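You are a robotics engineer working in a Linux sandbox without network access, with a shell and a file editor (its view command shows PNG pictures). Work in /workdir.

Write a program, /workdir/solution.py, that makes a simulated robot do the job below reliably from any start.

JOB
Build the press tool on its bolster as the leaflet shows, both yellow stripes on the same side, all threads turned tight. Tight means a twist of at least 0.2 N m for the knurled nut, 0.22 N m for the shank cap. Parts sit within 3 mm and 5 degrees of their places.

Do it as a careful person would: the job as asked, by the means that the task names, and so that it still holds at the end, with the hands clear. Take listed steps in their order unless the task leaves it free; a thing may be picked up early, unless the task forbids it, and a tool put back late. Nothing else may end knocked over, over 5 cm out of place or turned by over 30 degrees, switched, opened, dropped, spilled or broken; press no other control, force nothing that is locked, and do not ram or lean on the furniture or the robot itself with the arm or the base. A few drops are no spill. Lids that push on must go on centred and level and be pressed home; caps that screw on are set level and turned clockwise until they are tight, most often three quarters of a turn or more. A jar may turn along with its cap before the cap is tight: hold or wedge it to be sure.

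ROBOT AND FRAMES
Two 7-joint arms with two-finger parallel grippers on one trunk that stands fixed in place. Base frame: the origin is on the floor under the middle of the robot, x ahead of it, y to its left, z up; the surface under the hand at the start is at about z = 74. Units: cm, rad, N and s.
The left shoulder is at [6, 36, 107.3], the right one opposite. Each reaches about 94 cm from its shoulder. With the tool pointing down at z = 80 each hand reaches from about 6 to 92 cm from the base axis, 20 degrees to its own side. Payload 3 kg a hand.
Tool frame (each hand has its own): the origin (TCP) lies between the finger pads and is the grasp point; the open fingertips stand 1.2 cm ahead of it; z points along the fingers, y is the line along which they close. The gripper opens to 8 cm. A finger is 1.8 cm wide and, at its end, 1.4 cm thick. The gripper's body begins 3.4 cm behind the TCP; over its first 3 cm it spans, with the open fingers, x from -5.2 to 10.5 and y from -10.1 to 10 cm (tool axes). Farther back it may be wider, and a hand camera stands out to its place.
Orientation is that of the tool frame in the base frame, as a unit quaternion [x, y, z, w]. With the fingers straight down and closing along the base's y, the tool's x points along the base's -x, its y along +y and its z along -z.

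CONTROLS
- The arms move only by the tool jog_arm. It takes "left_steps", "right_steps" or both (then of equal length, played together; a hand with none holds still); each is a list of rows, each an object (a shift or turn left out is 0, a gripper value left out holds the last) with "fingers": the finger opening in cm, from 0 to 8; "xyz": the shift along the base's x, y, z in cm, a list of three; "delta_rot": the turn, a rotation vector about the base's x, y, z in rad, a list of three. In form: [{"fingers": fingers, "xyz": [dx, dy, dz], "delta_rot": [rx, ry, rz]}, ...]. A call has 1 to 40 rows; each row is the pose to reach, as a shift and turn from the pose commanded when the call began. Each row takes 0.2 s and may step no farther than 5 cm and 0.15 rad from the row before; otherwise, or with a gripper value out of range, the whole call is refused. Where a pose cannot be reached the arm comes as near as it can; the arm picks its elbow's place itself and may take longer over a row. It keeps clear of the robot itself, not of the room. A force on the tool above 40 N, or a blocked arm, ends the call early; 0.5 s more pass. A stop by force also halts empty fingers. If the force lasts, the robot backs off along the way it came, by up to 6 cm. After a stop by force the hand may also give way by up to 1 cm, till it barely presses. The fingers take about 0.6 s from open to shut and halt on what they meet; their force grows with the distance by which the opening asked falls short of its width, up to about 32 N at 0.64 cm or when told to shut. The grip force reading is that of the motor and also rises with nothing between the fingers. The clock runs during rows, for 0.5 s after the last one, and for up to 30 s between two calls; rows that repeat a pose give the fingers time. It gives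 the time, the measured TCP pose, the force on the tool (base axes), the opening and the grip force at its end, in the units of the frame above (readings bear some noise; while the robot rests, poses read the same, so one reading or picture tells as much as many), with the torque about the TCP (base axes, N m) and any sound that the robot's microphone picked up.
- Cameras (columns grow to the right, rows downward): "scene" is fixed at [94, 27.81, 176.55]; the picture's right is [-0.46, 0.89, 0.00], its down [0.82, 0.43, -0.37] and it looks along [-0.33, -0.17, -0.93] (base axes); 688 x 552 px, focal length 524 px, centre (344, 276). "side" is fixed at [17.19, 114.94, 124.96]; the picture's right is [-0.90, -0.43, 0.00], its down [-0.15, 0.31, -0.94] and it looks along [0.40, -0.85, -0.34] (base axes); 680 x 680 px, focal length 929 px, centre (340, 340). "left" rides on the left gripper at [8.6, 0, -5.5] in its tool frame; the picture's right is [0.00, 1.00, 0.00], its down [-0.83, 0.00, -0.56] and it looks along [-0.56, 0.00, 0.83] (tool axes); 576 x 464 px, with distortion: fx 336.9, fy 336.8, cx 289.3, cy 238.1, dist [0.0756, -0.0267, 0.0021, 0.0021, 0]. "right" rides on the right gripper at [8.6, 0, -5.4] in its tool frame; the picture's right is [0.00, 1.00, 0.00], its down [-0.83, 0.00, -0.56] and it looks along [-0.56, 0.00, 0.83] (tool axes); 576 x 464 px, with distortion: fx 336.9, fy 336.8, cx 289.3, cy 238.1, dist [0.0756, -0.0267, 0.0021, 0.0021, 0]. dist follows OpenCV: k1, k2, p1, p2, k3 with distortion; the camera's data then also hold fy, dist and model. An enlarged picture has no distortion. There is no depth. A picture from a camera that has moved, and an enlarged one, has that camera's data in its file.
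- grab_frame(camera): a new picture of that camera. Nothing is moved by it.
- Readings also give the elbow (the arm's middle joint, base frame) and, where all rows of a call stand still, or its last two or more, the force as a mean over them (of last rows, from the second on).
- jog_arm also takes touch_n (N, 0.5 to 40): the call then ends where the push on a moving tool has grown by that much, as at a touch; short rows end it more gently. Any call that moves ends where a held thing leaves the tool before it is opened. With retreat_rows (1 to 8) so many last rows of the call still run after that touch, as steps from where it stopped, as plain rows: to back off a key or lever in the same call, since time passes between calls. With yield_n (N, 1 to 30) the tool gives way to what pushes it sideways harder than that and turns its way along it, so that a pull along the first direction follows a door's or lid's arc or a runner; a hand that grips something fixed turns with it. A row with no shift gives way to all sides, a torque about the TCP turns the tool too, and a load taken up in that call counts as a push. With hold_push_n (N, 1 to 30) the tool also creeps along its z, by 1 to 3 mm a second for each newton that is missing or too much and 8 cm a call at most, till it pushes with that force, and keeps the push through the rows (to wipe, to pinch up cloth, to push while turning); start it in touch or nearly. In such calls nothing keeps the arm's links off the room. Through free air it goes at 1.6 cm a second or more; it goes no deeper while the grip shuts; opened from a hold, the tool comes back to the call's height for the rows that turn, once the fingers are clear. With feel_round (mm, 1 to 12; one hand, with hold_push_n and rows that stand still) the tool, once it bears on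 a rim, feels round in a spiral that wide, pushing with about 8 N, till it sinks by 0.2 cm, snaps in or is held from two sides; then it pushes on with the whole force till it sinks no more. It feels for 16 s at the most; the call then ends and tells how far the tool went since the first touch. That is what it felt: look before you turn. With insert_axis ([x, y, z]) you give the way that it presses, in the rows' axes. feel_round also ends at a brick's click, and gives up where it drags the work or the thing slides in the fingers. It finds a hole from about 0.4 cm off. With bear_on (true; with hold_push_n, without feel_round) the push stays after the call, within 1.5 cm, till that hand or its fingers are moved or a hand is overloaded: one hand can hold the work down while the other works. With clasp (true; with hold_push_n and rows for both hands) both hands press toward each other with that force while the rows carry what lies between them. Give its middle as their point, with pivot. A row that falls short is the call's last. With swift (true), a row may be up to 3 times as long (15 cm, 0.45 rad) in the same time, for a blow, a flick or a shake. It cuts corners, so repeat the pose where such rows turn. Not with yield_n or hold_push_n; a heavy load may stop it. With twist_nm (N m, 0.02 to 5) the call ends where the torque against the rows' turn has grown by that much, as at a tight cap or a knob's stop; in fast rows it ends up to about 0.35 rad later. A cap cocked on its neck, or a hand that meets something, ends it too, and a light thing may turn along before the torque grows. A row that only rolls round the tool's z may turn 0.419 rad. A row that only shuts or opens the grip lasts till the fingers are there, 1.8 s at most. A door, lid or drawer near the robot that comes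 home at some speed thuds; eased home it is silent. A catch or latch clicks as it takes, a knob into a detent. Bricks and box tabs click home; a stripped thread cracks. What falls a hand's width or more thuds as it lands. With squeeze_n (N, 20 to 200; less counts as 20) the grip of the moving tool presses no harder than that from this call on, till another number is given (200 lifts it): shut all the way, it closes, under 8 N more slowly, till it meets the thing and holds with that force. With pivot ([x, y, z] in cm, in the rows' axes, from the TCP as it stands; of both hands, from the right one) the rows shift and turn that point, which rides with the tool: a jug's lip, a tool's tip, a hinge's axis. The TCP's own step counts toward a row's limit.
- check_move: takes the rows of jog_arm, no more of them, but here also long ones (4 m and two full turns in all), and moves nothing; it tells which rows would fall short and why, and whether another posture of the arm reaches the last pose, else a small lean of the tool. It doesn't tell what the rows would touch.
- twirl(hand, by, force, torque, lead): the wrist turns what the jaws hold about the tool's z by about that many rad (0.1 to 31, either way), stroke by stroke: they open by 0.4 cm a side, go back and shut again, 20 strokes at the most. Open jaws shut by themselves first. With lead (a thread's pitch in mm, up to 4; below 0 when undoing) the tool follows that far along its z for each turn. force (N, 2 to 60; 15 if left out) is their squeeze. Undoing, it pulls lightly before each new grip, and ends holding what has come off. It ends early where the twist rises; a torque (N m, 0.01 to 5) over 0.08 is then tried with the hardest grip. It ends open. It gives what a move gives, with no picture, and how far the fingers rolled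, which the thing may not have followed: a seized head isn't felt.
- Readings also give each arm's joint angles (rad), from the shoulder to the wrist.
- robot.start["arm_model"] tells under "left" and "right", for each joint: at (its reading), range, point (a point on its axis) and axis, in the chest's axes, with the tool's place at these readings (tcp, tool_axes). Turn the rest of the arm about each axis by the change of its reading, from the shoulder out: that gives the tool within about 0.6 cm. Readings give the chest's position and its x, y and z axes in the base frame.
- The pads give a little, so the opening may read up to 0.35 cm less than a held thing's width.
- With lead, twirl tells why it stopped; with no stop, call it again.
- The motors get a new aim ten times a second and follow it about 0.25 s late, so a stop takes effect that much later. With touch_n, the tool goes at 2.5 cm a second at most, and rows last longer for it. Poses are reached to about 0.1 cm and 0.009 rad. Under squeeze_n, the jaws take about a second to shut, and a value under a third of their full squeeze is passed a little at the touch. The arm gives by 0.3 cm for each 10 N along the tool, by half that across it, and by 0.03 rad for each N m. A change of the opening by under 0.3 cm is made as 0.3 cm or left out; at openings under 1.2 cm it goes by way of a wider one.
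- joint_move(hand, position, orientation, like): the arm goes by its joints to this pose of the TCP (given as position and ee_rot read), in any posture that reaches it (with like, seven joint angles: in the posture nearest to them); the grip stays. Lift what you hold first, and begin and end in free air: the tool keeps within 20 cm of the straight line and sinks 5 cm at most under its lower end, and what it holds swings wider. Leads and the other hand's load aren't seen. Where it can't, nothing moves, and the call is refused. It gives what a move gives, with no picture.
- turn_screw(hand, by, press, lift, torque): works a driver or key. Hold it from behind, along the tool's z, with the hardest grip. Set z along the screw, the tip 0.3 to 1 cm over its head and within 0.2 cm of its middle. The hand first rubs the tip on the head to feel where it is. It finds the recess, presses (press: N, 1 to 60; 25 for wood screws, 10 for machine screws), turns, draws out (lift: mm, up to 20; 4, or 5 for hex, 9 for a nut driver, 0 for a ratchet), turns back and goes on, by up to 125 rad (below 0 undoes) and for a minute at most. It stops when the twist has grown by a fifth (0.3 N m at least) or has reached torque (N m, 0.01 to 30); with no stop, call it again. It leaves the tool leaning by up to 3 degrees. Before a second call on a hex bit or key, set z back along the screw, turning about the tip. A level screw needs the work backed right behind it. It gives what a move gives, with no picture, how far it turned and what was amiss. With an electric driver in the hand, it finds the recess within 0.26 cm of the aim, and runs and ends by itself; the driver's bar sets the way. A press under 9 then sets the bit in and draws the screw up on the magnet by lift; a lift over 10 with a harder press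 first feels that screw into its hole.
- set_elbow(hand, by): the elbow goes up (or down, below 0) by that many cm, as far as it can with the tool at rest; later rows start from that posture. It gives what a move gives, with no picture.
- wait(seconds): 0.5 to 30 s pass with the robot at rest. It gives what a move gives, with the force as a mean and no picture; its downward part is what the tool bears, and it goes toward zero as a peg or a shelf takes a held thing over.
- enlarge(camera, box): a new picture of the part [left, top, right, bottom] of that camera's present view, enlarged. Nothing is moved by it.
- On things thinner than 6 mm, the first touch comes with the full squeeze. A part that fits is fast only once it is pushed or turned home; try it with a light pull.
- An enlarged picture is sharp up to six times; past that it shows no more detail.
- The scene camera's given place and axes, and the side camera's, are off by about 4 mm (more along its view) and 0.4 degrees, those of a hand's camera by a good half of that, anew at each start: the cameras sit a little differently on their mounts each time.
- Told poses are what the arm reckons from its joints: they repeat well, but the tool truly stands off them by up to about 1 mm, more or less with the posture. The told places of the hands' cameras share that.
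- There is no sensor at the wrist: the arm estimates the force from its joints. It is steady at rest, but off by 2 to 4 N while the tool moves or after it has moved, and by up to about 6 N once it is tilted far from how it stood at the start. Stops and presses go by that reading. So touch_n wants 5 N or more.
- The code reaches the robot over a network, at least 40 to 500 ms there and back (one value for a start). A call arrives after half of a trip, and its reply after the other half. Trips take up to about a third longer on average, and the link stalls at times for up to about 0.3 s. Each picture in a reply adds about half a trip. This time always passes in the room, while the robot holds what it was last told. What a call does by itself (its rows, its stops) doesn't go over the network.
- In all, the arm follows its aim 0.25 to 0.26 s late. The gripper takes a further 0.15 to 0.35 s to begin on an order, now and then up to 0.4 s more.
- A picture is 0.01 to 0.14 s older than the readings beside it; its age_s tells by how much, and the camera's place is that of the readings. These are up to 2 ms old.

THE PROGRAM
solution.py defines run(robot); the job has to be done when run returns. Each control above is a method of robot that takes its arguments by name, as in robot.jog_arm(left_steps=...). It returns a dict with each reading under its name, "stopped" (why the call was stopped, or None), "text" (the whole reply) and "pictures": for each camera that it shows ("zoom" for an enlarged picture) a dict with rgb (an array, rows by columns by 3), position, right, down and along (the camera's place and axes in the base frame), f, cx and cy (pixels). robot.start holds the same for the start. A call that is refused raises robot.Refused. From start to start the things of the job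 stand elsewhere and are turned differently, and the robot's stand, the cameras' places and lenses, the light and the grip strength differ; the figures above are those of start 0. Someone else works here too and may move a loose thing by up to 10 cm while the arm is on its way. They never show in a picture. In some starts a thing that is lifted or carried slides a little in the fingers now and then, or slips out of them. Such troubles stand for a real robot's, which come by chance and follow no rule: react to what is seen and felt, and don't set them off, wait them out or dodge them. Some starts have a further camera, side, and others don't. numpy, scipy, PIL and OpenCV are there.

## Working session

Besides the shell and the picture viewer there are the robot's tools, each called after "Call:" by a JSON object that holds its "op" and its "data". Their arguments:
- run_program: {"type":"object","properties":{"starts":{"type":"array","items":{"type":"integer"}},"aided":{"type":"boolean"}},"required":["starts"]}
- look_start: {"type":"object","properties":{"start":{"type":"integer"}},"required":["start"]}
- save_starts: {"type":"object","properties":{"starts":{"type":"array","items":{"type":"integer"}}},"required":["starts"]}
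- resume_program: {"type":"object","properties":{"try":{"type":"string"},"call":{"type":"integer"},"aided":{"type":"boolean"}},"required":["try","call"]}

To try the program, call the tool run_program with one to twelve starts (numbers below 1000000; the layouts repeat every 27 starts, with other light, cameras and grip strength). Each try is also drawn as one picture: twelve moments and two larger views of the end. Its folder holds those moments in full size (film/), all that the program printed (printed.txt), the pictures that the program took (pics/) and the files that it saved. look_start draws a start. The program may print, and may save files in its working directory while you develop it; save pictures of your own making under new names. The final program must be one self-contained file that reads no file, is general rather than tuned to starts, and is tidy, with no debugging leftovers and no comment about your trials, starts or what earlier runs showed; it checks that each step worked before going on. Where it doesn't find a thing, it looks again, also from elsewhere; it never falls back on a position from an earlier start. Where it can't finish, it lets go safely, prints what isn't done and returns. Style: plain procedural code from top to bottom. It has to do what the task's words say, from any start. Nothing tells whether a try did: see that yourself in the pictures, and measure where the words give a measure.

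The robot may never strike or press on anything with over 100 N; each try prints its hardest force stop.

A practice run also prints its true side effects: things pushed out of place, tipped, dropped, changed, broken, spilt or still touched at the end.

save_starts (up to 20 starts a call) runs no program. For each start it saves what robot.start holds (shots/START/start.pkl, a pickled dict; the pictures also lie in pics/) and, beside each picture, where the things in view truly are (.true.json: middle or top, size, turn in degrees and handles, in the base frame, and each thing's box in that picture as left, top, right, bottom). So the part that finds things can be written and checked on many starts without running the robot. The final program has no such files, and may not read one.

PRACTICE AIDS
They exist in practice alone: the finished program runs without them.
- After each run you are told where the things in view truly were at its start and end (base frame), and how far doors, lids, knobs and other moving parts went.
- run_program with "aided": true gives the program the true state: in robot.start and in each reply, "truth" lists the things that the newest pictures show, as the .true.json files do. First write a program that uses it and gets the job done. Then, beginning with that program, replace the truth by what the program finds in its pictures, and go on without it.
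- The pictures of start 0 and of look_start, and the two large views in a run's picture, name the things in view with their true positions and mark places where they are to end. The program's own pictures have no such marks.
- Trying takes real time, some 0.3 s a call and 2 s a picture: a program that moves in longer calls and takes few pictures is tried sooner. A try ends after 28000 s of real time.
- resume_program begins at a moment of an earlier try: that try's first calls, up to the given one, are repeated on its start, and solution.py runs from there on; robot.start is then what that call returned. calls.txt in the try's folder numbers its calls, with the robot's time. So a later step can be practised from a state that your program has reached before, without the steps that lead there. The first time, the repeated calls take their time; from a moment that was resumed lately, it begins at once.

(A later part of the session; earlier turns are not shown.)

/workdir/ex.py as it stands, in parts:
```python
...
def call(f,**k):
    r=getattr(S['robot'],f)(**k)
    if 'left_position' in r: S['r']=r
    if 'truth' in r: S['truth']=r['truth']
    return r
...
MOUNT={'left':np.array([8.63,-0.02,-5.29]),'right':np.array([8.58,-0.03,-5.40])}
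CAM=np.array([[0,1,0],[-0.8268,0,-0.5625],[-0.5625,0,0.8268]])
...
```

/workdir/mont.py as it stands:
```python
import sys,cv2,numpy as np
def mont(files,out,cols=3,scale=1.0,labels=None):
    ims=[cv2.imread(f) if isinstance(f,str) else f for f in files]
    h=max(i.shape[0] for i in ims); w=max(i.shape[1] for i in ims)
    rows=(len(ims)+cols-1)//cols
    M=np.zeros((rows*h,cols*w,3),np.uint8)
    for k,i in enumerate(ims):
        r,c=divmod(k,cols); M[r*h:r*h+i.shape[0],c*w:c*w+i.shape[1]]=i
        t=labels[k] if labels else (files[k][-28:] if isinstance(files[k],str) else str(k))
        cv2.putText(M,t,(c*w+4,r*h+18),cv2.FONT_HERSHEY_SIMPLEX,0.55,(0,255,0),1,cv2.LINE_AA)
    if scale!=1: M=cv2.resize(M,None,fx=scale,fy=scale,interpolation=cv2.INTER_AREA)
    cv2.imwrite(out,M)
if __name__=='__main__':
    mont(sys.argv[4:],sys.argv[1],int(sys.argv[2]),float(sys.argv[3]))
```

View /workdir/v/a.png

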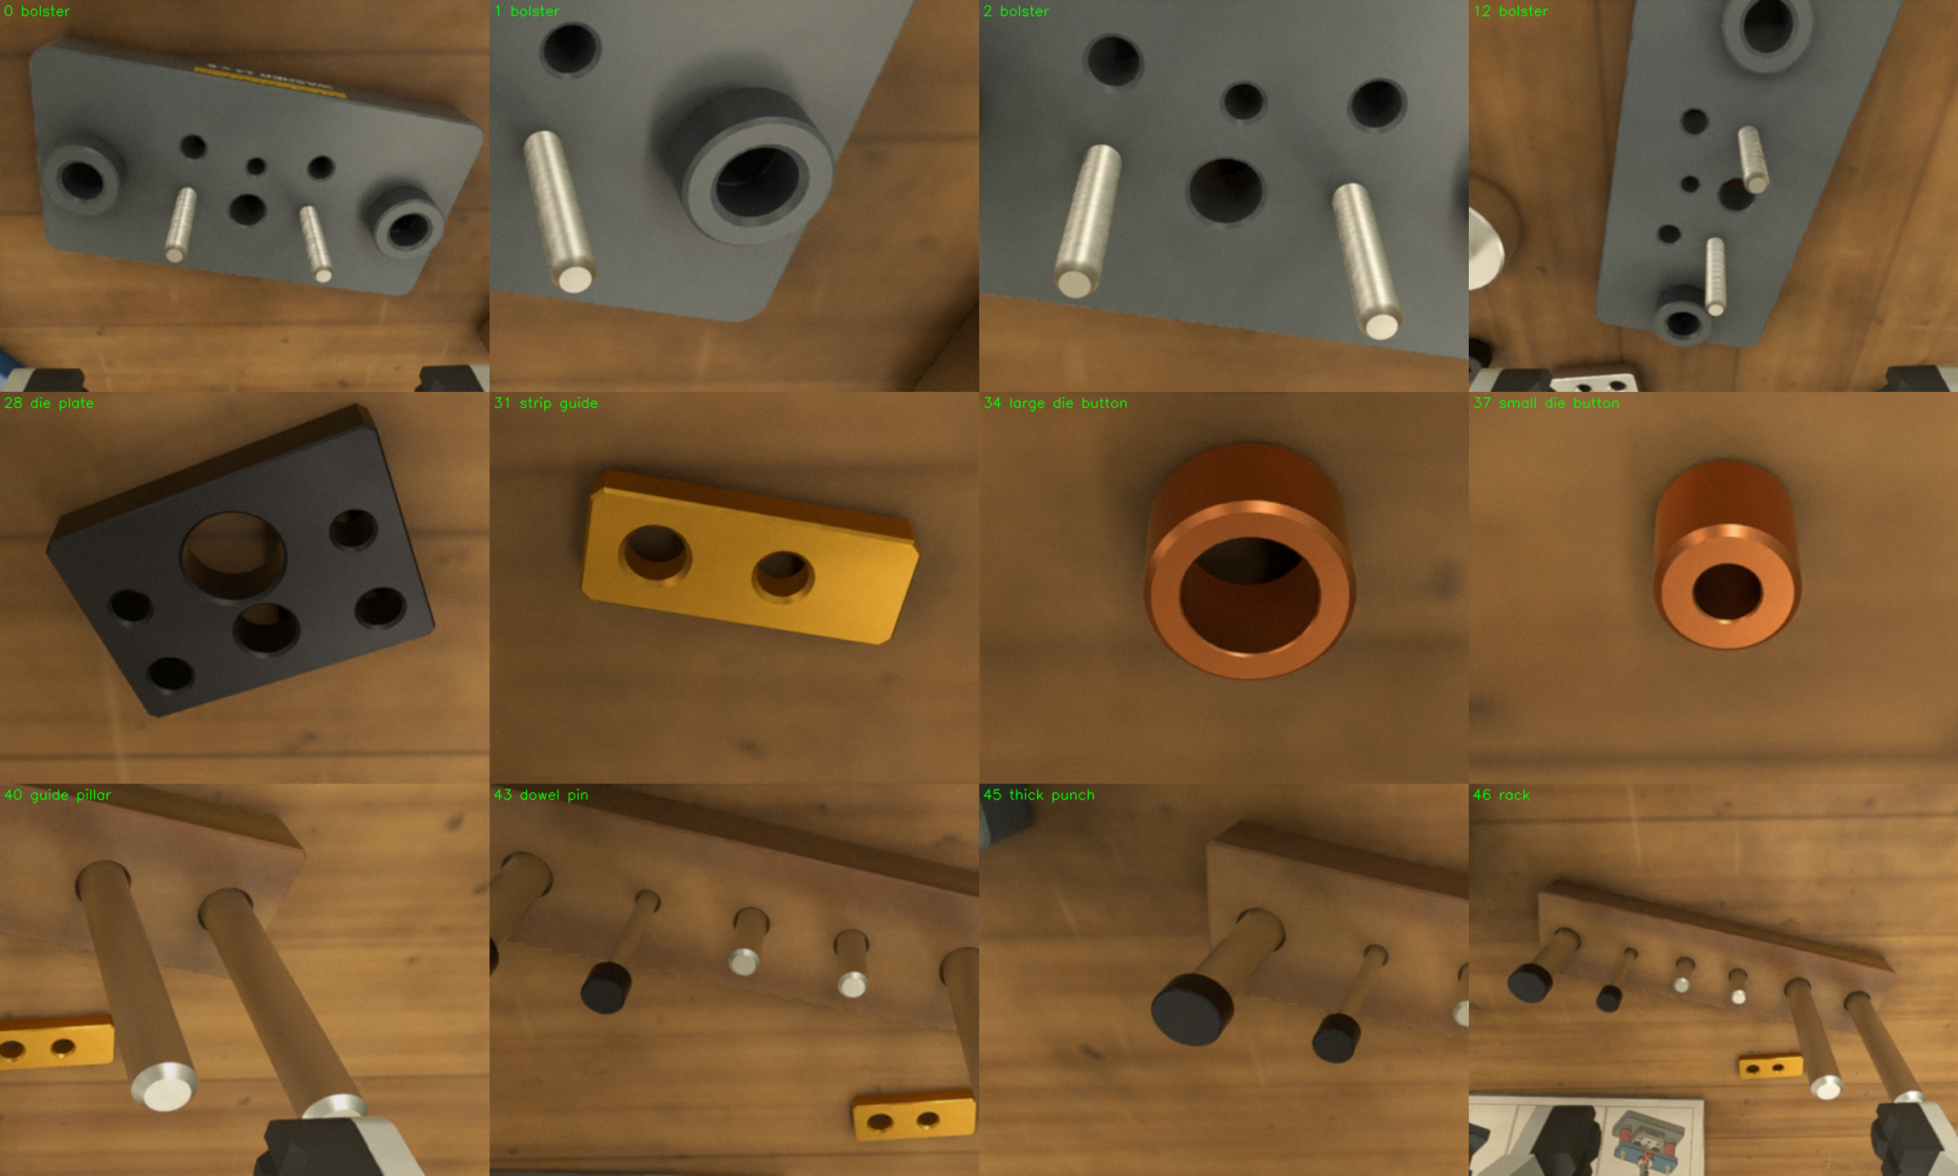

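View /workdir/v/b.png

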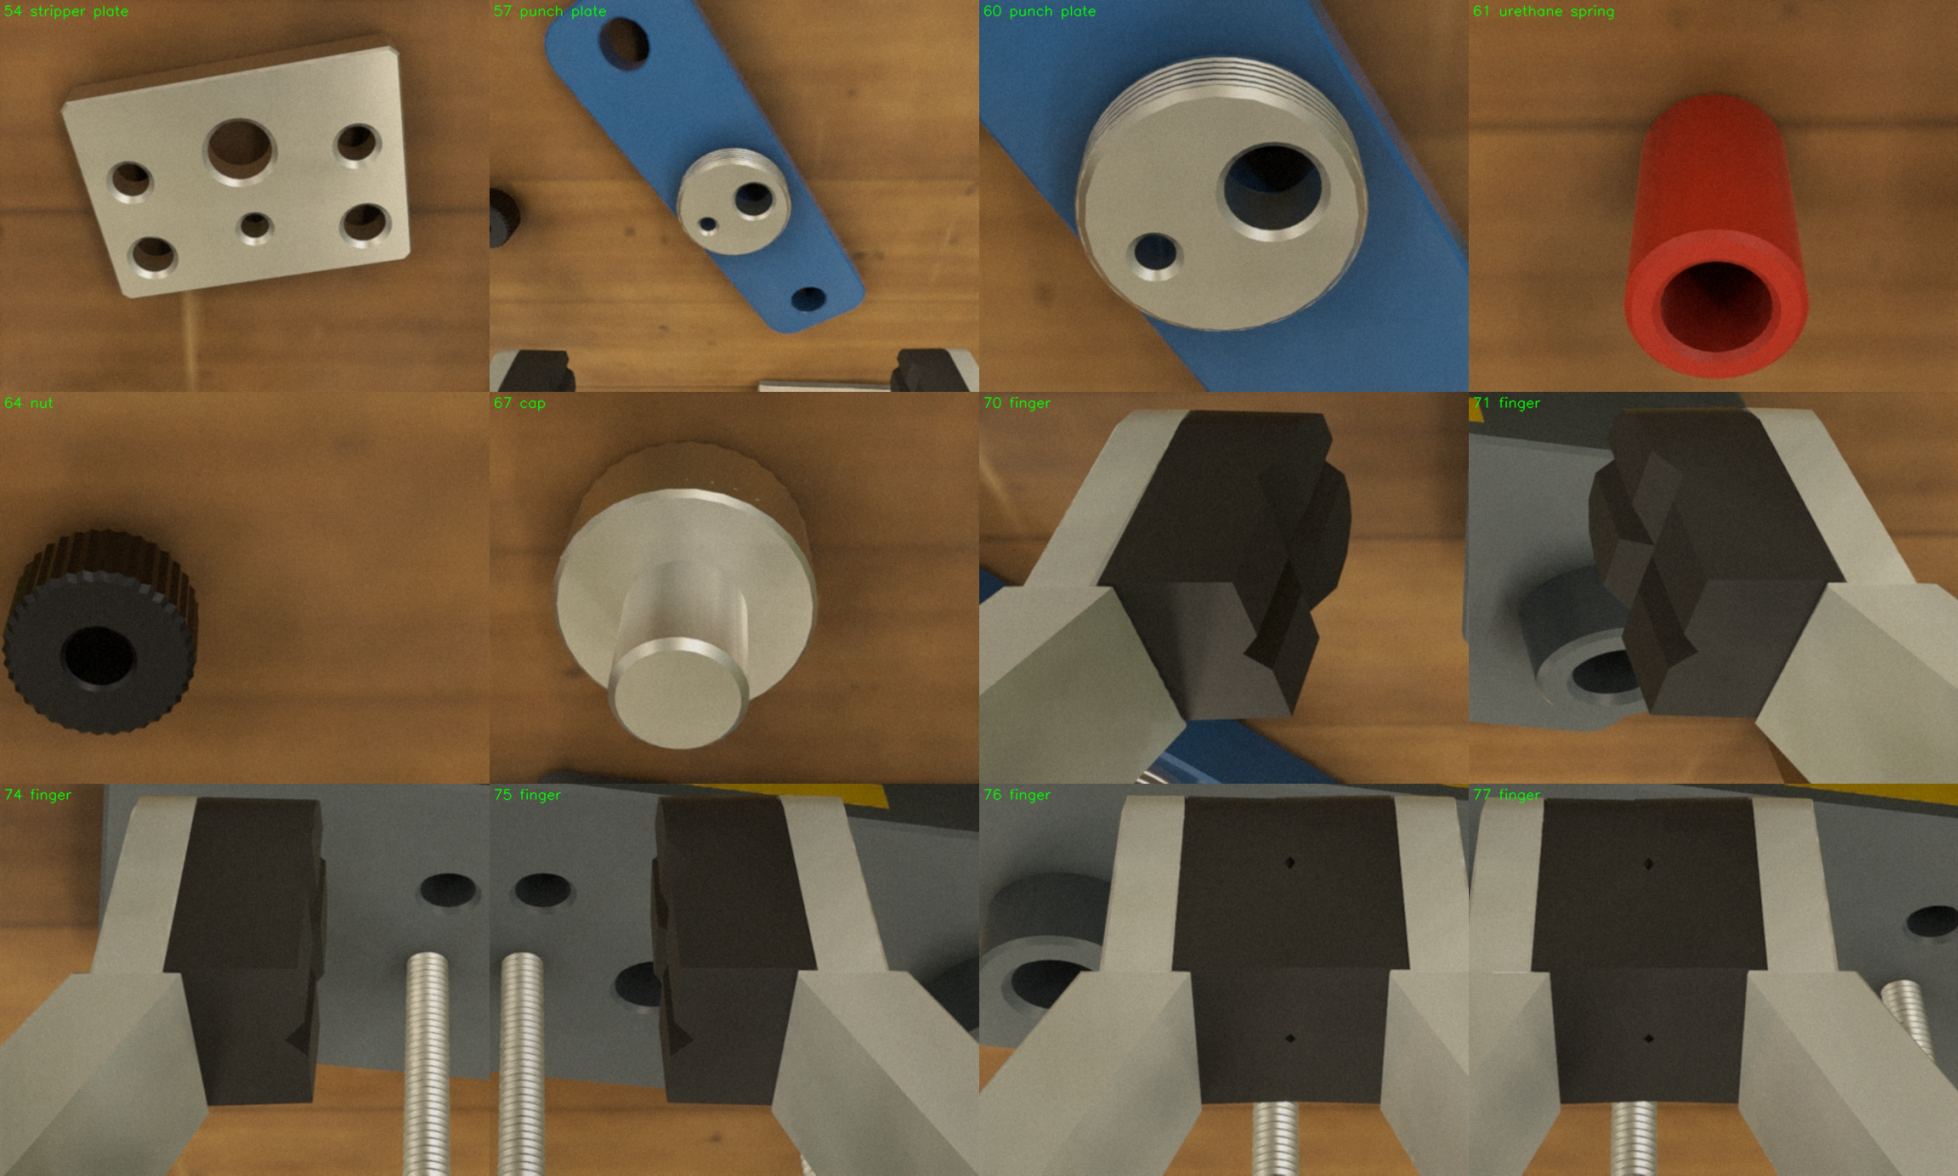

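```bash
mkdir -p /workdir/src; cd /workdir; cat > vis0.py <<'E'
import numpy as np, cv2
from scipy.spatial.transform import Rotation
from scipy.optimize import least_squares

def frame(position=(0,0,0), rot=None):
    T=np.eye(4); T[:3,3]=position
    if rot is not None: T[:3,:3]=rot
    return T
def turn(v): return Rotation.from_rotvec(v).as_matrix()
def flat(x,y,z,yaw=0.0): return frame((x,y,z),turn((0,0,yaw)))
def nudge(d): return frame(d[:3],turn(d[3:]))
def carry(T,P): return np.asarray(P,float)@T[:3,:3].T+T[:3,3]
inv=np.linalg.inv
# piece: (kind,x,y,hx,hy,corner,z0,z1,chamfer)
def rod(r,z0,z1,c,x=0,y=0): return ('rod',x,y,r,r,r,z0,z1,c)
def bore(r,z0,z1,c,x=0,y=0): return ('bore',x,y,r,r,r,z0,z1,c)
def slab(lx,ly,corner,z0,z1,c,x=0,y=0): return ('slab',x,y,lx/2,ly/2,corner,z0,z1,c)

def distance(shape,P,bores=True):
    solid=np.full(P.shape[:-1],np.inf); hollow=np.full(P.shape[:-1],np.inf)
    for kind,x,y,hx,hy,corner,z0,z1,c in shape:
        if kind=='bore' and not bores: continue
        dx=np.abs(P[...,0]-x)-hx+corner; dy=np.abs(P[...,1]-y)-hy+corner
        side=np.hypot(np.maximum(dx,0),np.maximum(dy,0))+np.minimum(np.maximum(dx,dy),0)-corner
        end=np.maximum(z0-P[...,2],P[...,2]-z1)
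        if kind=='bore': hollow=np.minimum(hollow,np.maximum(side-np.clip(end+c,0,c),end-0.1))
        else: solid=np.minimum(solid,np.maximum(np.maximum(side,end),(side+end+c)*0.707))
    return np.maximum(solid,-hollow)

def loop(x,y,hx,hy,corner,z,n):
    """n[0] points on a circle, or n[0], n[1] on each side of a slab"""
    if hx<=corner+1e-9:
        a=(np.arange(n[0])+.5)*2*np.pi/n[0]
        return np.c_[x+hx*np.cos(a),y+hx*np.sin(a),np.full(n[0],z)],np.c_[-np.sin(a),np.cos(a),0*a]
    P=[];D=[]
    for s in (-1,1):
        u=np.linspace(-1,1,n[0])*(hx-corner-.1); P.append(np.c_[x+u,np.full(n[0],y+s*hy),np.full(n[0],z)]); D.append(np.tile([1.,0,0],(n[0],1)))
        u=np.linspace(-1,1,n[1])*(hy-corner-.1); P.append(np.c_[np.full(n[1],x+s*hx),y+u,np.full(n[1],z)]); D.append(np.tile([0,1.,0],(n[1],1)))
    return np.vstack(P),np.vstack(D)

def edges(shape,eye,fixed=None):
    P=[];D=[];G=[]
    for k,(kind,x,y,hx,hy,corner,z0,z1,c) in enumerate(shape):
        n=(24,16) if kind=='slab' else (32,)
        if kind=='bore': levels=[(c,z1),(0,z1-c)]
        else: levels=[(-c,z1),(0,z1-c),(0,z0+c)]
        for j,(grow,z) in enumerate(levels):
            p,d=loop(x,y,hx+grow,hy+grow,corner+grow,z,n); P.append(p); D.append(d); G.append(np.tile([k,j],(len(p),1)))
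        if kind=='rod':
            a=np.arctan2(eye[1]-y,eye[0]-x); b=np.arccos(min(1,hx/np.hypot(eye[0]-x,eye[1]-y)))
            z=np.linspace(z0+c+.1,z1-c-.1,12)
            for s in (-1,1):
                P.append(np.c_[0*z+x+hx*np.cos(a+s*b),0*z+y+hx*np.sin(a+s*b),z]); D.append(np.tile([0,0,1.],(12,1))); G.append(np.tile([k,3],(12,1)))
    return np.vstack(P),np.vstack(D),np.vstack(G)
STEPS=np.r_[0.04,0.08,0.14,0.22,np.arange(0.35,12,0.25)]
def hidden(shape,P,eye):
    ray=eye-P; ray/=np.linalg.norm(ray,axis=1,keepdims=True)
    return (distance(shape,P[:,None]+ray[:,None]*STEPS[:,None])<-0.008).any(1)
def cam_of(pic): return frame(pic['position'],Rotation.from_matrix(np.c_[pic['right'],pic['down'],pic['along']]).as_matrix())
def project(pic,C,P):
    q=(P-C[:3,3])@C[:3,:3]
    return q[...,:2]/q[...,2:]*pic['f']+[pic['cx']-.5,pic['cy']-.5]
def prep(pic):
    if 'img' not in pic: pic['img']=cv2.GaussianBlur(np.sqrt(pic['rgb'].astype(np.float32)+8)*20,(0,0),0.8)
    return pic['img']
def snap(pic,uv,nrm,reach):
    img=prep(pic); m=int(reach)+3; s=np.arange(-m,m+1); tang=nrm[:,::-1]*[1,-1]
    prof=0
    for t in (-2,-1,0,1,2):
        g=(uv[:,None]+tang[:,None]*t+nrm[:,None]*s[:,None]).astype(np.float32)
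        prof=prof+cv2.remap(img,g[...,0],g[...,1],cv2.INTER_LINEAR,borderMode=cv2.BORDER_REPLICATE)/5
    g=np.linalg.norm(prof[:,2:]-prof[:,:-2],axis=2)/2; s=s[2:-2]
    a,b,c=g[:,:-2],g[:,1:-1],g[:,2:]
    off=s+0.5*(a-c)/np.minimum(a-2*b+c,-1e-6)
    val=np.where((b>=a)&(b>c),np.clip((b-1.5)/(b+3),0,1),0)*np.exp(-0.5*(off/(0.6*reach))**2)
    k=val.argmax(1); i=np.arange(len(k))
    return np.where(val[i,k]>0,off[i,k],0),np.where(val[i,k]>0,np.clip((b[i,k]-1.5)/(b[i,k]+3),0,1),0)
def normals(pic,C,P,D):
    uv=project(pic,C,P); t=project(pic,C,P+0.01*D)-uv; t/=np.linalg.norm(t,axis=1,keepdims=True)+1e-12
    return uv,t[:,::-1]*[1,-1]
def draw(pic,C,shape,T,up=1):
    eye=carry(inv(T),C[:3,3]); P,D,G=edges(shape,eye); v=~hidden(shape,P,eye)
    im=cv2.resize(pic['rgb'][:,:,::-1].copy(),None,fx=up,fy=up,interpolation=cv2.INTER_CUBIC)
    for u in project(pic,C,carry(T,P[v])): cv2.circle(im,tuple(int(x) for x in ((u+.5)*up-.5)*16),16,(0,255,0),-1,cv2.LINE_AA,4)
    return im
E
cat > geo.py <<'E'
import pickle,sys
from vis0 import *
from mont import mont
from ex import MOUNT,CAM
np.set_printoptions(precision=3,suppress=True,linewidth=200)
def bundle(make,g0,T0,shots,dm0=np.zeros(6),free_mount=False,reaches=(.25,.15,.1,.06,.04,.03,.03),fix=(),perview=0.03,zs=0.01,gs=0.3):
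    names=[k for k in g0 if k not in fix]; ng=len(names)
    keys=[];vid=[]
    for s in shots:
        k=tuple(s['pic']['position'])
        if k not in keys: keys.append(k)
        vid.append(keys.index(k))
    x=np.zeros(ng+12+6*len(keys))
    sig=np.r_[np.full(ng,gs),1,1,zs,1e-5,1e-5,.2,([.3]*3+[.006]*3 if free_mount else [1e-5]*6),np.tile([perview]*3+[perview/30]*3,len(keys))]
    def unpack(x):
        g=dict(g0)
        for i,k in enumerate(names): g[k]=g0[k]+x[i]
        return g,T0@nudge(x[ng:ng+6]),[cam_of(s['pic'])@nudge(dm0+x[ng+6:ng+12])@nudge(x[ng+12+6*v:ng+18+6*v]) for s,v in zip(shots,vid)]
    for reach in reaches:
        g,T,Cs=unpack(x); sh=make(**g); obs=[]
        for s,C in zip(shots,Cs):
            pic=s['pic']; eye=carry(inv(T),C[:3,3]); P,D,G=edges(sh,eye)
            uv,n=normals(pic,C,carry(T,P),D@T[:3,:3].T); H,W=pic['rgb'].shape[:2]
            v=~hidden(sh,P,eye)&(uv[:,0]>5)&(uv[:,0]<W-5)&(uv[:,1]>5)&(uv[:,1]<H-5)
            px=pic['f']/np.linalg.norm(eye); off,w=snap(pic,uv,n,max(2,reach*px))
            obs.append((v,uv+n*off[:,None],n,w*v/(1+(off/max(.8,reach*px*.5))**2),eye))
        def res(x):
            g,T,Cs=unpack(x); sh=make(**g); r=[x/sig]
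            for s,C,(v,tg,n,w,eye) in zip(shots,Cs,obs):
                P,_,_=edges(sh,eye); r.append(((project(s['pic'],C,carry(T,P))-tg)*n).sum(1)*np.sqrt(w)*0.5)
            return np.concatenate(r)
        r0=res(x); J=np.stack([(res(x+np.eye(len(x))[i]*1e-5)-r0)/1e-5 for i in range(len(x))],1)
        x=x-np.linalg.solve(J.T@J,J.T@r0)
    g,T,Cs=unpack(x); r=res(x)[len(x):]
    print('rms',np.sqrt((r**2).sum()/sum(o[3].sum() for o in obs))*2,{k:round(float(v),3) for k,v in g.items()},'pose',T[:3,3],np.degrees(np.arctan2(T[1,0],T[0,0])).round(2))
    if free_mount: print('mount',dm0+x[ng+6:ng+12]); print(x[ng+12:].reshape(-1,6)*[1,1,1,100,100,100])
    return g,T,Cs,dm0+x[ng+6:ng+12]
def bolster(h,hb,bx,br,bc,pr,pc,sx,sy,sr,sc,sh,dy,dr,dc,ly,lr,my,mr,c,L,W):
    s=[slab(L,W,.8,0,h,c),bore(lr,0,h,dc,0,ly),bore(mr,0,h,dc,0,my)]
    for k in (-1,1): s+=[rod(br,h-bc,hb,bc,k*bx),bore(pr,.6,hb,pc,k*bx),rod(sr,h-sc,sh,sc,k*sx,sy),bore(dr,.6,h,dc,k*sx,dy)]
    return s
if __name__=='__main__':
    sh=pickle.load(open('runs/006_start0/shots.pkl','rb'))
    g=dict(h=2.2,hb=3.4,bx=6.8,br=1.5,bc=.1,pr=.84,pc=.12,sx=2.7,sy=.6,sr=.4,sc=.12,sh=7,dy=-1.6,dr=.52,dc=.08,ly=.9,lr=.8,my=-1.1,mr=.4,c=.08,L=18,W=9)
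    T=flat(70.3,4.3,74,np.radians(-100))
    mont([draw(sh[i]['pic'],cam_of(sh[i]['pic']),bolster(**g),T) for i in (0,2,4,12,16,18)],'v/a.png',3,1)
E
python3 geo.py
```

```text
(no output)
```

View /workdir/v/a.png

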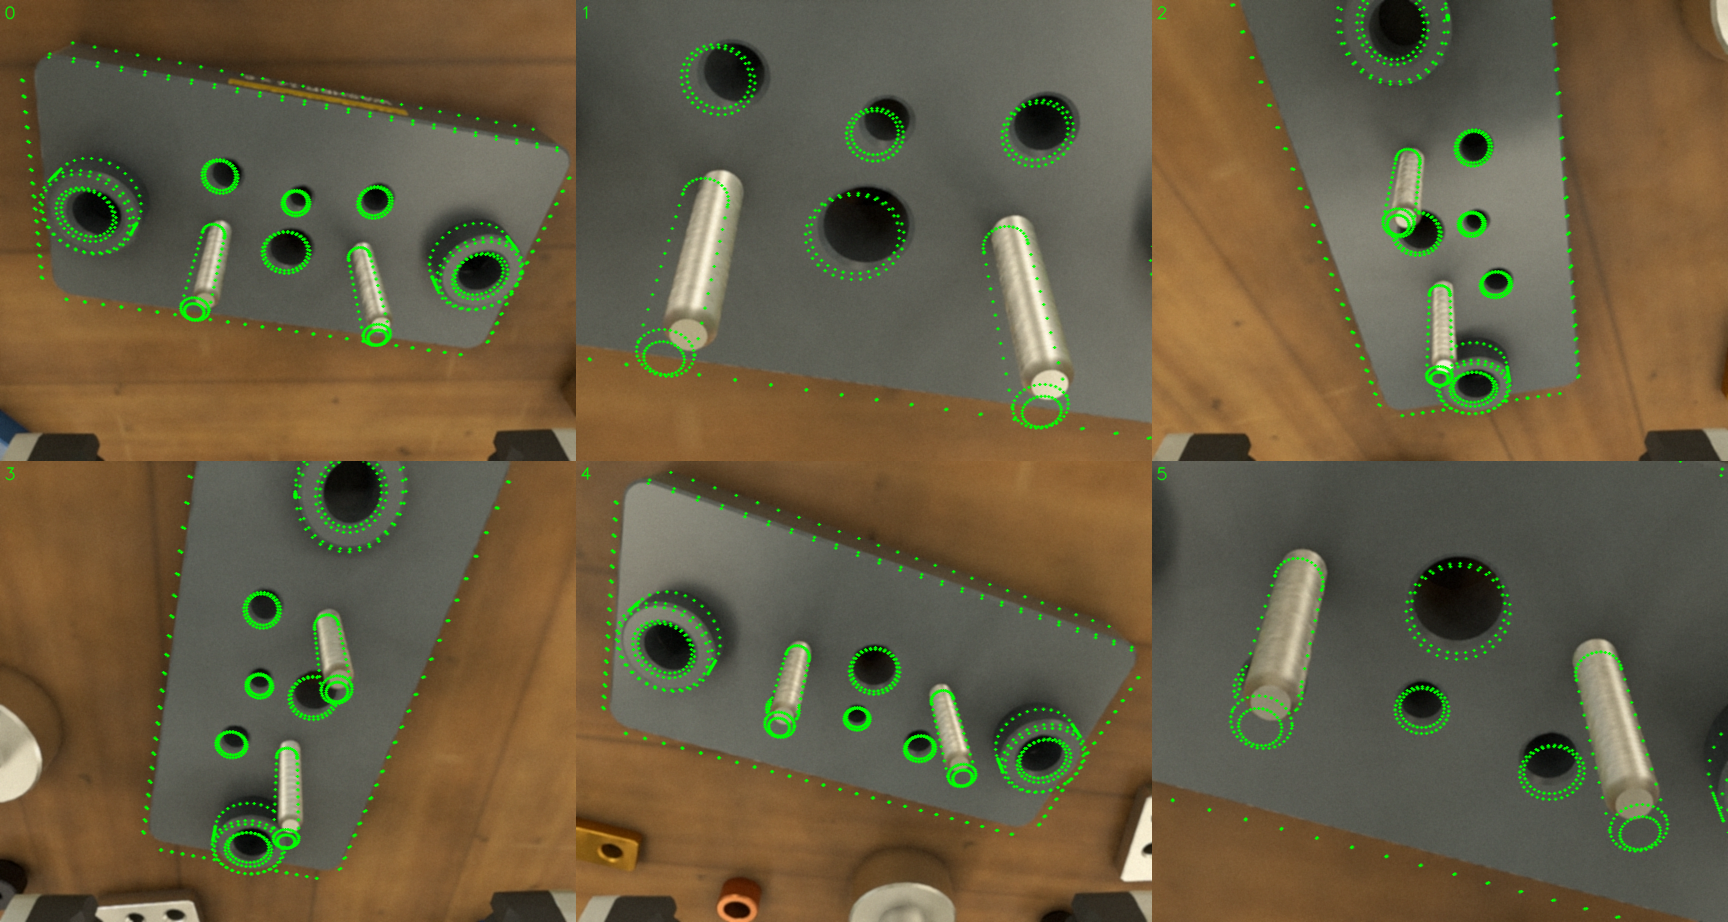

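```bash
cd /workdir; cat > geo1.py <<'E'
from geo import *
sh=pickle.load(open('runs/006_start0/shots.pkl','rb'))
g=dict(h=2.2,hb=3.4,bx=6.8,br=1.5,bc=.1,pr=.84,pc=.12,sx=2.7,sy=.6,sr=.4,sc=.12,sh=7,dy=-1.6,dr=.52,dc=.08,ly=.9,lr=.8,my=-1.1,mr=.4,c=.08,L=18,W=9)
T=flat(70.3,4.3,74,np.radians(-100))
S=sh[:20]
g1,T,Cs,dm=bundle(bolster,g,T,S,free_mount=True,reaches=(.4,.3,.2,.15),fix=list(g),perview=1e-4)
g1,T,Cs,dm=bundle(bolster,g,T,S,dm,free_mount=True,reaches=(.2,.15,.1,.1),fix=['L','W','sh','c','dc','pc','sc','bc'],perview=1e-4)
g1,T,Cs,dm=bundle(bolster,g1,T,S,dm,free_mount=True,reaches=(.1,.08,.06,.06,.04,.04,.03,.03),fix=['L','W','sh'])
pickle.dump(dm,open('dm_left0.pkl','wb'))
mont([draw(sh[i]['pic'],Cs[i],bolster(**g1),T) for i in (0,1,2,13,16,18)],'v/a.png',3,1)
E
time python3 geo1.py
```

```text
rms 1.8841895509045838 {'h': 2.2, 'hb': 3.4, 'bx': 6.8, 'br': 1.5, 'bc': 0.1, 'pr': 0.84, 'pc': 0.12, 'sx': 2.7, 'sy': 0.6, 'sr': 0.4, 'sc': 0.12, 'sh': 7.0, 'dy': -1.6, 'dr': 0.52, 'dc': 0.08, 'ly': 0.9, 'lr': 0.8, 'my': -1.1, 'mr': 0.4, 'c': 0.08, 'L': 18.0, 'W': 9.0} pose [70.305  4.37  73.999] -99.64
mount [-0.108 -0.019 -0.393 -0.011  0.001 -0.002]
[[ 0. -0.  0.  0. -0. -0.]
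 [ 0. -0. -0.  0.  0. -0.]
 [-0.  0.  0. -0. -0. -0.]
 [-0. -0. -0.  0. -0.  0.]
 [-0.  0.  0. -0. -0. -0.]
 [-0. -0.  0.  0. -0. -0.]
 [ 0. -0. -0.  0.  0. -0.]
 [ 0. -0. -0.  0.  0. -0.]
 [ 0.  0. -0. -0.  0.  0.]
 [ 0. -0.  0.  0.  0.  0.]
 [-0. -0.  0.  0. -0.  0.]
 [ 0. -0. -0.  0.  0.  0.]
 [-0. -0. -0. -0. -0.  0.]
 [ 0.  0. -0. -0.  0.  0.]]
rms 1.0484627557450918 {'h': 2.114, 'hb': 3.505, 'bx': 6.801, 'br': 1.502, 'bc': 0.1, 'pr': 0.812, 'pc': 0.12, 'sx': 2.697, 'sy': 0.597, 'sr': 0.392, 'sc': 0.12, 'sh': 7.0, 'dy': -1.603, 'dr': 0.505, 'dc': 0.08, 'ly': 0.904, 'lr': 0.774, 'my': -1.193, 'mr': 0.373, 'c': 0.08, 'L': 18.0, 'W': 9.0} pose [70.316  4.382 73.999] -99.8
mount [-0.173  0.176 -0.431 -0.001  0.004  0.003]
[[-0. -0.  0.  0. -0. -0.]
 [ 0. -0. -0.  0.  0. -0.]
 [-0. -0. -0.  0. -0. -0.]
 [-0. -0. -0.  0. -0. -0.]
 [-0.  0.  0. -0. -0. -0.]
 [-0. -0.  0.  0. -0. -0.]
 [ 0. -0.  0.  0.  0.  0.]
 [ 0.  0. -0. -0.  0.  0.]
 [ 0.  0.  0. -0.  0.  0.]
 [ 0. -0.  0.  0.  0.  0.]
 [ 0. -0.  0.  0.  0.  0.]
 [ 0.  0. -0. -0.  0.  0.]
 [-0.  0. -0. -0. -0. -0.]
 [ 0.  0.  0. -0.  0.  0.]]
rms 0.49189509120193114 {'h': 2.125, 'hb': 3.526, 'bx': 6.801, 'br': 1.503, 'bc': 0.102, 'pr': 0.802, 'pc': 0.156, 'sx': 2.7, 'sy': 0.603, 'sr': 0.398, 'sc': 0.113, 'sh': 7.0, 'dy': -1.599, 'dr': 0.504, 'dc': 0.104, 'ly': 0.904, 'lr': 0.782, 'my': -1.198, 'mr': 0.382, 'c': 0.084, 'L': 18.0, 'W': 9.0} pose [70.312  4.384 73.999] -99.81
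mount [-0.185  0.191 -0.439 -0.     0.004  0.003]
[[-0.004 -0.013  0.013  0.024 -0.005  0.02 ]
 [ 0.007 -0.005  0.004  0.011  0.014 -0.003]
 [-0.016 -0.004  0.004  0.005 -0.031 -0.017]
 [-0.011 -0.004  0.004  0.004 -0.018 -0.   ]
 [-0.009  0.01   0.004 -0.007 -0.01  -0.012]
 [ 0.004  0.002 -0.    -0.007 -0.025  0.032]
 [ 0.005 -0.006  0.001  0.009  0.024  0.003]
 [ 0.004  0.    -0.001  0.002  0.015 -0.012]
 [ 0.009 -0.002  0.001  0.005  0.02  -0.026]
 [ 0.003 -0.003  0.013  0.016  0.008  0.004]
 [ 0.004 -0.005 -0.002 -0.021  0.007  0.005]
 [ 0.005  0.006 -0.017 -0.003  0.009 -0.005]
 [ 0.001  0.019 -0.02  -0.017 -0.009  0.007]
 [-0.     0.005 -0.002 -0.02   0.004  0.005]]
real	0m46.771s
user	0m48.264s
sys	0m0.285s
```

View /workdir/v/a.png

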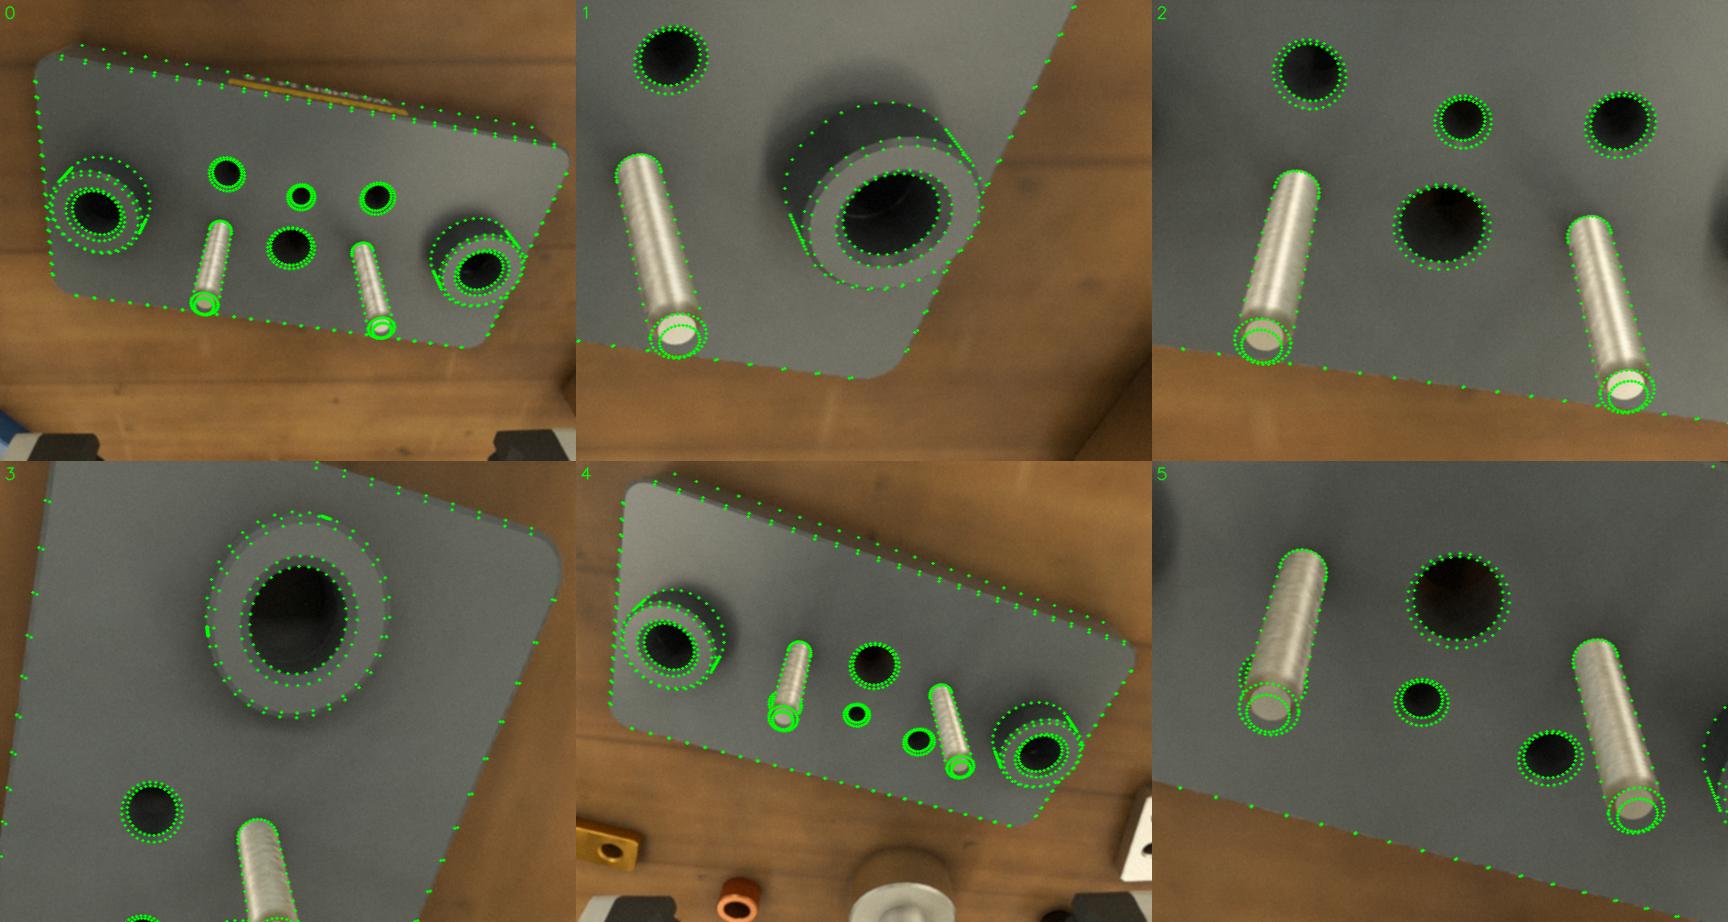

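```bash
cd /workdir; cat > geo2.py <<'E'
from geo import *
sh=pickle.load(open('runs/006_start0/shots.pkl','rb'))
dm=pickle.load(open('dm_left0.pkl','rb'))
def plate(h,c,hc,sr,dr,lr,mr,L=7.6,W=5.6,oy=0):
    s=[slab(L,W,.3,0,h,c,0,oy),bore(lr,0,h,hc,0,.9),bore(mr,0,h,hc,0,-1.2)]
    for k in (-1,1): s+=[bore(sr,0,h,hc,k*2.7,.6),bore(dr,0,h,hc,k*2.7,-1.6)]
    return s
def guide(h,c,hc,sr,dr,oy,ox): return [slab(2.2,5.6,.3,0,h,c,ox,oy),bore(sr,0,h,hc,0,.6),bore(dr,0,h,hc,0,-1.6)]
def tube(r,ri,h,c,hc): return [rod(r,0,h,c),bore(ri,0,h,hc)]
def pplate(h,c,hc,pr,br,bh,bc,lr,mr,lc,by): return [slab(17.2,5.2,1,0,h,c),rod(br,h-bc,bh,bc,0,by),bore(lr,0,bh,lc,0,.9),bore(mr,0,bh,lc,0,-1.2),bore(pr,0,h,hc,6.8),bore(pr,0,h,hc,-6.8)]
def cap(r,h,c,r2,h2,c2): return [rod(r,0,h,c),rod(r2,h-c2,h2,c2)]
out=[]
def go(make,g,T,ix,dm,fm=False,pre=(.5,.4,.3,.2),fix=(),zs=.01,post=(.15,.1,.1,.06,.06,.04,.04,.03,.03)):
    S=[sh[i] for i in ix]; print(S[0]['tag'])
    _,T,Cs,dm=bundle(make,g,T,S,dm,free_mount=fm,reaches=pre,fix=list(g),perview=1e-4,zs=zs)
    g1,T,Cs,dm=bundle(make,g,T,S,dm,free_mount=fm,reaches=post,fix=fix,perview=.01,zs=zs)
    out.append(draw(S[0]['pic'],Cs[0],make(**g1),T)); return dm
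r=np.radians
go(plate,dict(h=1.4,c=.05,hc=.1,sr=.45,dr=.52,lr=1.1,mr=.7,oy=0),flat(65.8,29.1,74,r(111)),[28,29,30],dm)
go(guide,dict(h=.8,c=.05,hc=.1,sr=.45,dr=.52,oy=0,ox=0),flat(59.2,17.1,74,r(-11)),[31,32,33],dm)
go(tube,dict(r=1.1,ri=.72,h=1.4,c=.1,hc=.03),flat(56.1,9.2,74),[34,35,36],dm)
go(tube,dict(r=.7,ri=.32,h=1.4,c=.1,hc=.03),flat(69.5,42,74),[37,38,39],dm)
dr=go(plate,dict(h=1.0,c=.05,hc=.1,sr=.45,dr=.52,lr=.75,mr=.35,oy=0),flat(63.8,-13.6,74,r(100)),[54,55,56],np.zeros(6),True,fix=['h'])
go(pplate,dict(h=1.6,c=.1,hc=.1,pr=.82,br=2.2,bh=2.8,bc=.15,lr=.72,mr=.32,lc=.12,by=0),flat(80.2,-15.3,74,r(32)),[57,58,59,60],dr)
go(tube,dict(r=1.4,ri=.85,h=5,c=.1,hc=.1),flat(65.8,-33.4,74),[61,62,63],dr)
go(tube,dict(r=1.25,ri=.42,h=1.4,c=.08,hc=.08),flat(55.2,-8.5,74),[64,65,66],dr,pre=(.8,.6,.4,.3))
go(cap,dict(r=2.6,h=2.2,c=.1,r2=1.2,h2=4.6,c2=.12),flat(57.5,1.7,74),[67,68,69],dr,pre=(.8,.6,.4,.3),post=(.3,.3,.2,.2,.1,.1,.06,.04,.04))
mont(out,'v/a.png',3,1)
E
time python3 geo2.py
```

```text
die plate
rms 1.6014731482161917 {'h': 1.4, 'c': 0.05, 'hc': 0.1, 'sr': 0.45, 'dr': 0.52, 'lr': 1.1, 'mr': 0.7, 'oy': 0.0} pose [65.787 29.144 73.762] 111.64
rms 0.521134346091182 {'h': 1.335, 'c': 0.022, 'hc': 0.087, 'sr': 0.441, 'dr': 0.522, 'lr': 1.123, 'mr': 0.722, 'oy': 0.011} pose [65.816 29.136 73.767] 111.66
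strip guide
rms 2.2758240745124714 {'h': 0.8, 'c': 0.05, 'hc': 0.1, 'sr': 0.45, 'dr': 0.52, 'oy': 0.0, 'ox': 0.0} pose [59.216 17.155 73.733] -11.21
rms 0.7726787517088879 {'h': 0.719, 'c': 0.024, 'hc': 0.096, 'sr': 0.448, 'dr': 0.527, 'oy': 0.003, 'ox': -0.027} pose [59.265 17.133 73.736] -11.12
large die button
rms 2.953094221810743 {'r': 1.1, 'ri': 0.72, 'h': 1.4, 'c': 0.1, 'hc': 0.03} pose [56.135  9.26  73.726] 0.05
rms 0.7124789925585597 {'r': 1.098, 'ri': 0.716, 'h': 1.371, 'c': 0.073, 'hc': 0.002} pose [56.143  9.257 73.72 ] 0.05
small die button
rms 3.155682783709228 {'r': 0.7, 'ri': 0.32, 'h': 1.4, 'c': 0.1, 'hc': 0.03} pose [69.44  42.054 73.748] 0.02
rms 0.7232223946368186 {'r': 0.697, 'ri': 0.314, 'h': 1.372, 'c': 0.072, 'hc': 0.002} pose [69.445 42.052 73.744] 0.02
stripper plate
rms 1.4952395847514088 {'h': 1.0, 'c': 0.05, 'hc': 0.1, 'sr': 0.45, 'dr': 0.52, 'lr': 0.75, 'mr': 0.35, 'oy': 0.0} pose [ 63.818 -13.56   74.   ] 100.43
mount [-0.04   0.326 -0.301  0.015  0.004  0.   ]
[[ 0.  0.  0. -0.  0.  0.]
 [ 0.  0. -0. -0.  0. -0.]
 [-0. -0.  0.  0. -0. -0.]]
rms 0.3927182269371877 {'h': 1.0, 'c': 0.051, 'hc': 0.138, 'sr': 0.432, 'dr': 0.512, 'lr': 0.743, 'mr': 0.342, 'oy': 0.008} pose [ 63.824 -13.566  74.   ] 100.41
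mount [-0.029  0.135 -0.276  0.006  0.003 -0.001]
[[ 0.011 -0.    -0.    -0.     0.023  0.001]
 [-0.     0.002 -0.003 -0.006 -0.     0.001]
 [-0.011 -0.002  0.003  0.004 -0.023 -0.002]]
punch plate
rms 1.307941622020031 {'h': 1.6, 'c': 0.1, 'hc': 0.1, 'pr': 0.82, 'br': 2.2, 'bh': 2.8, 'bc': 0.15, 'lr': 0.72, 'mr': 0.32, 'lc': 0.12, 'by': 0.0} pose [ 80.177 -15.324  73.99 ] 32.52
rms 0.45688401789980776 {'h': 1.533, 'c': 0.02, 'hc': -0.003, 'pr': 0.819, 'br': 2.196, 'bh': 2.816, 'bc': 0.167, 'lr': 0.712, 'mr': 0.313, 'lc': 0.129, 'by': 0.002} pose [ 80.169 -15.335  73.99 ] 32.52
urethane spring
rms 1.831476437774053 {'r': 1.4, 'ri': 0.85, 'h': 5.0, 'c': 0.1, 'hc': 0.1} pose [ 65.828 -33.358  74.013] 0.01
rms 0.37969566074440814 {'r': 1.396, 'ri': 0.845, 'h': 5.025, 'c': 0.121, 'hc': 0.124} pose [ 65.824 -33.367  74.012] 0.01
nut
rms 8.521072522379773 {'r': 1.25, 'ri': 0.42, 'h': 1.4, 'c': 0.08, 'hc': 0.08} pose [55.251 -8.578 74.109] 0.14
rms 1.2334411678805433 {'r': 1.218, 'ri': 0.416, 'h': 1.431, 'c': 0.054, 'hc': 0.082} pose [55.226 -8.574 74.109] 0.14
cap
rms 5.967550739125367 {'r': 2.6, 'h': 2.2, 'c': 0.1, 'r2': 1.2, 'h2': 4.6, 'c2': 0.12} pose [57.697  1.567 73.873] -0.0
rms 1.0126942155636285 {'r': 2.732, 'h': 1.982, 'c': 0.226, 'r2': 1.28, 'h2': 4.365, 'c2': 0.132} pose [57.769  1.528 73.873] -0.0
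real	0m8.887s
user	0m13.795s
sys	0m0.158s
```

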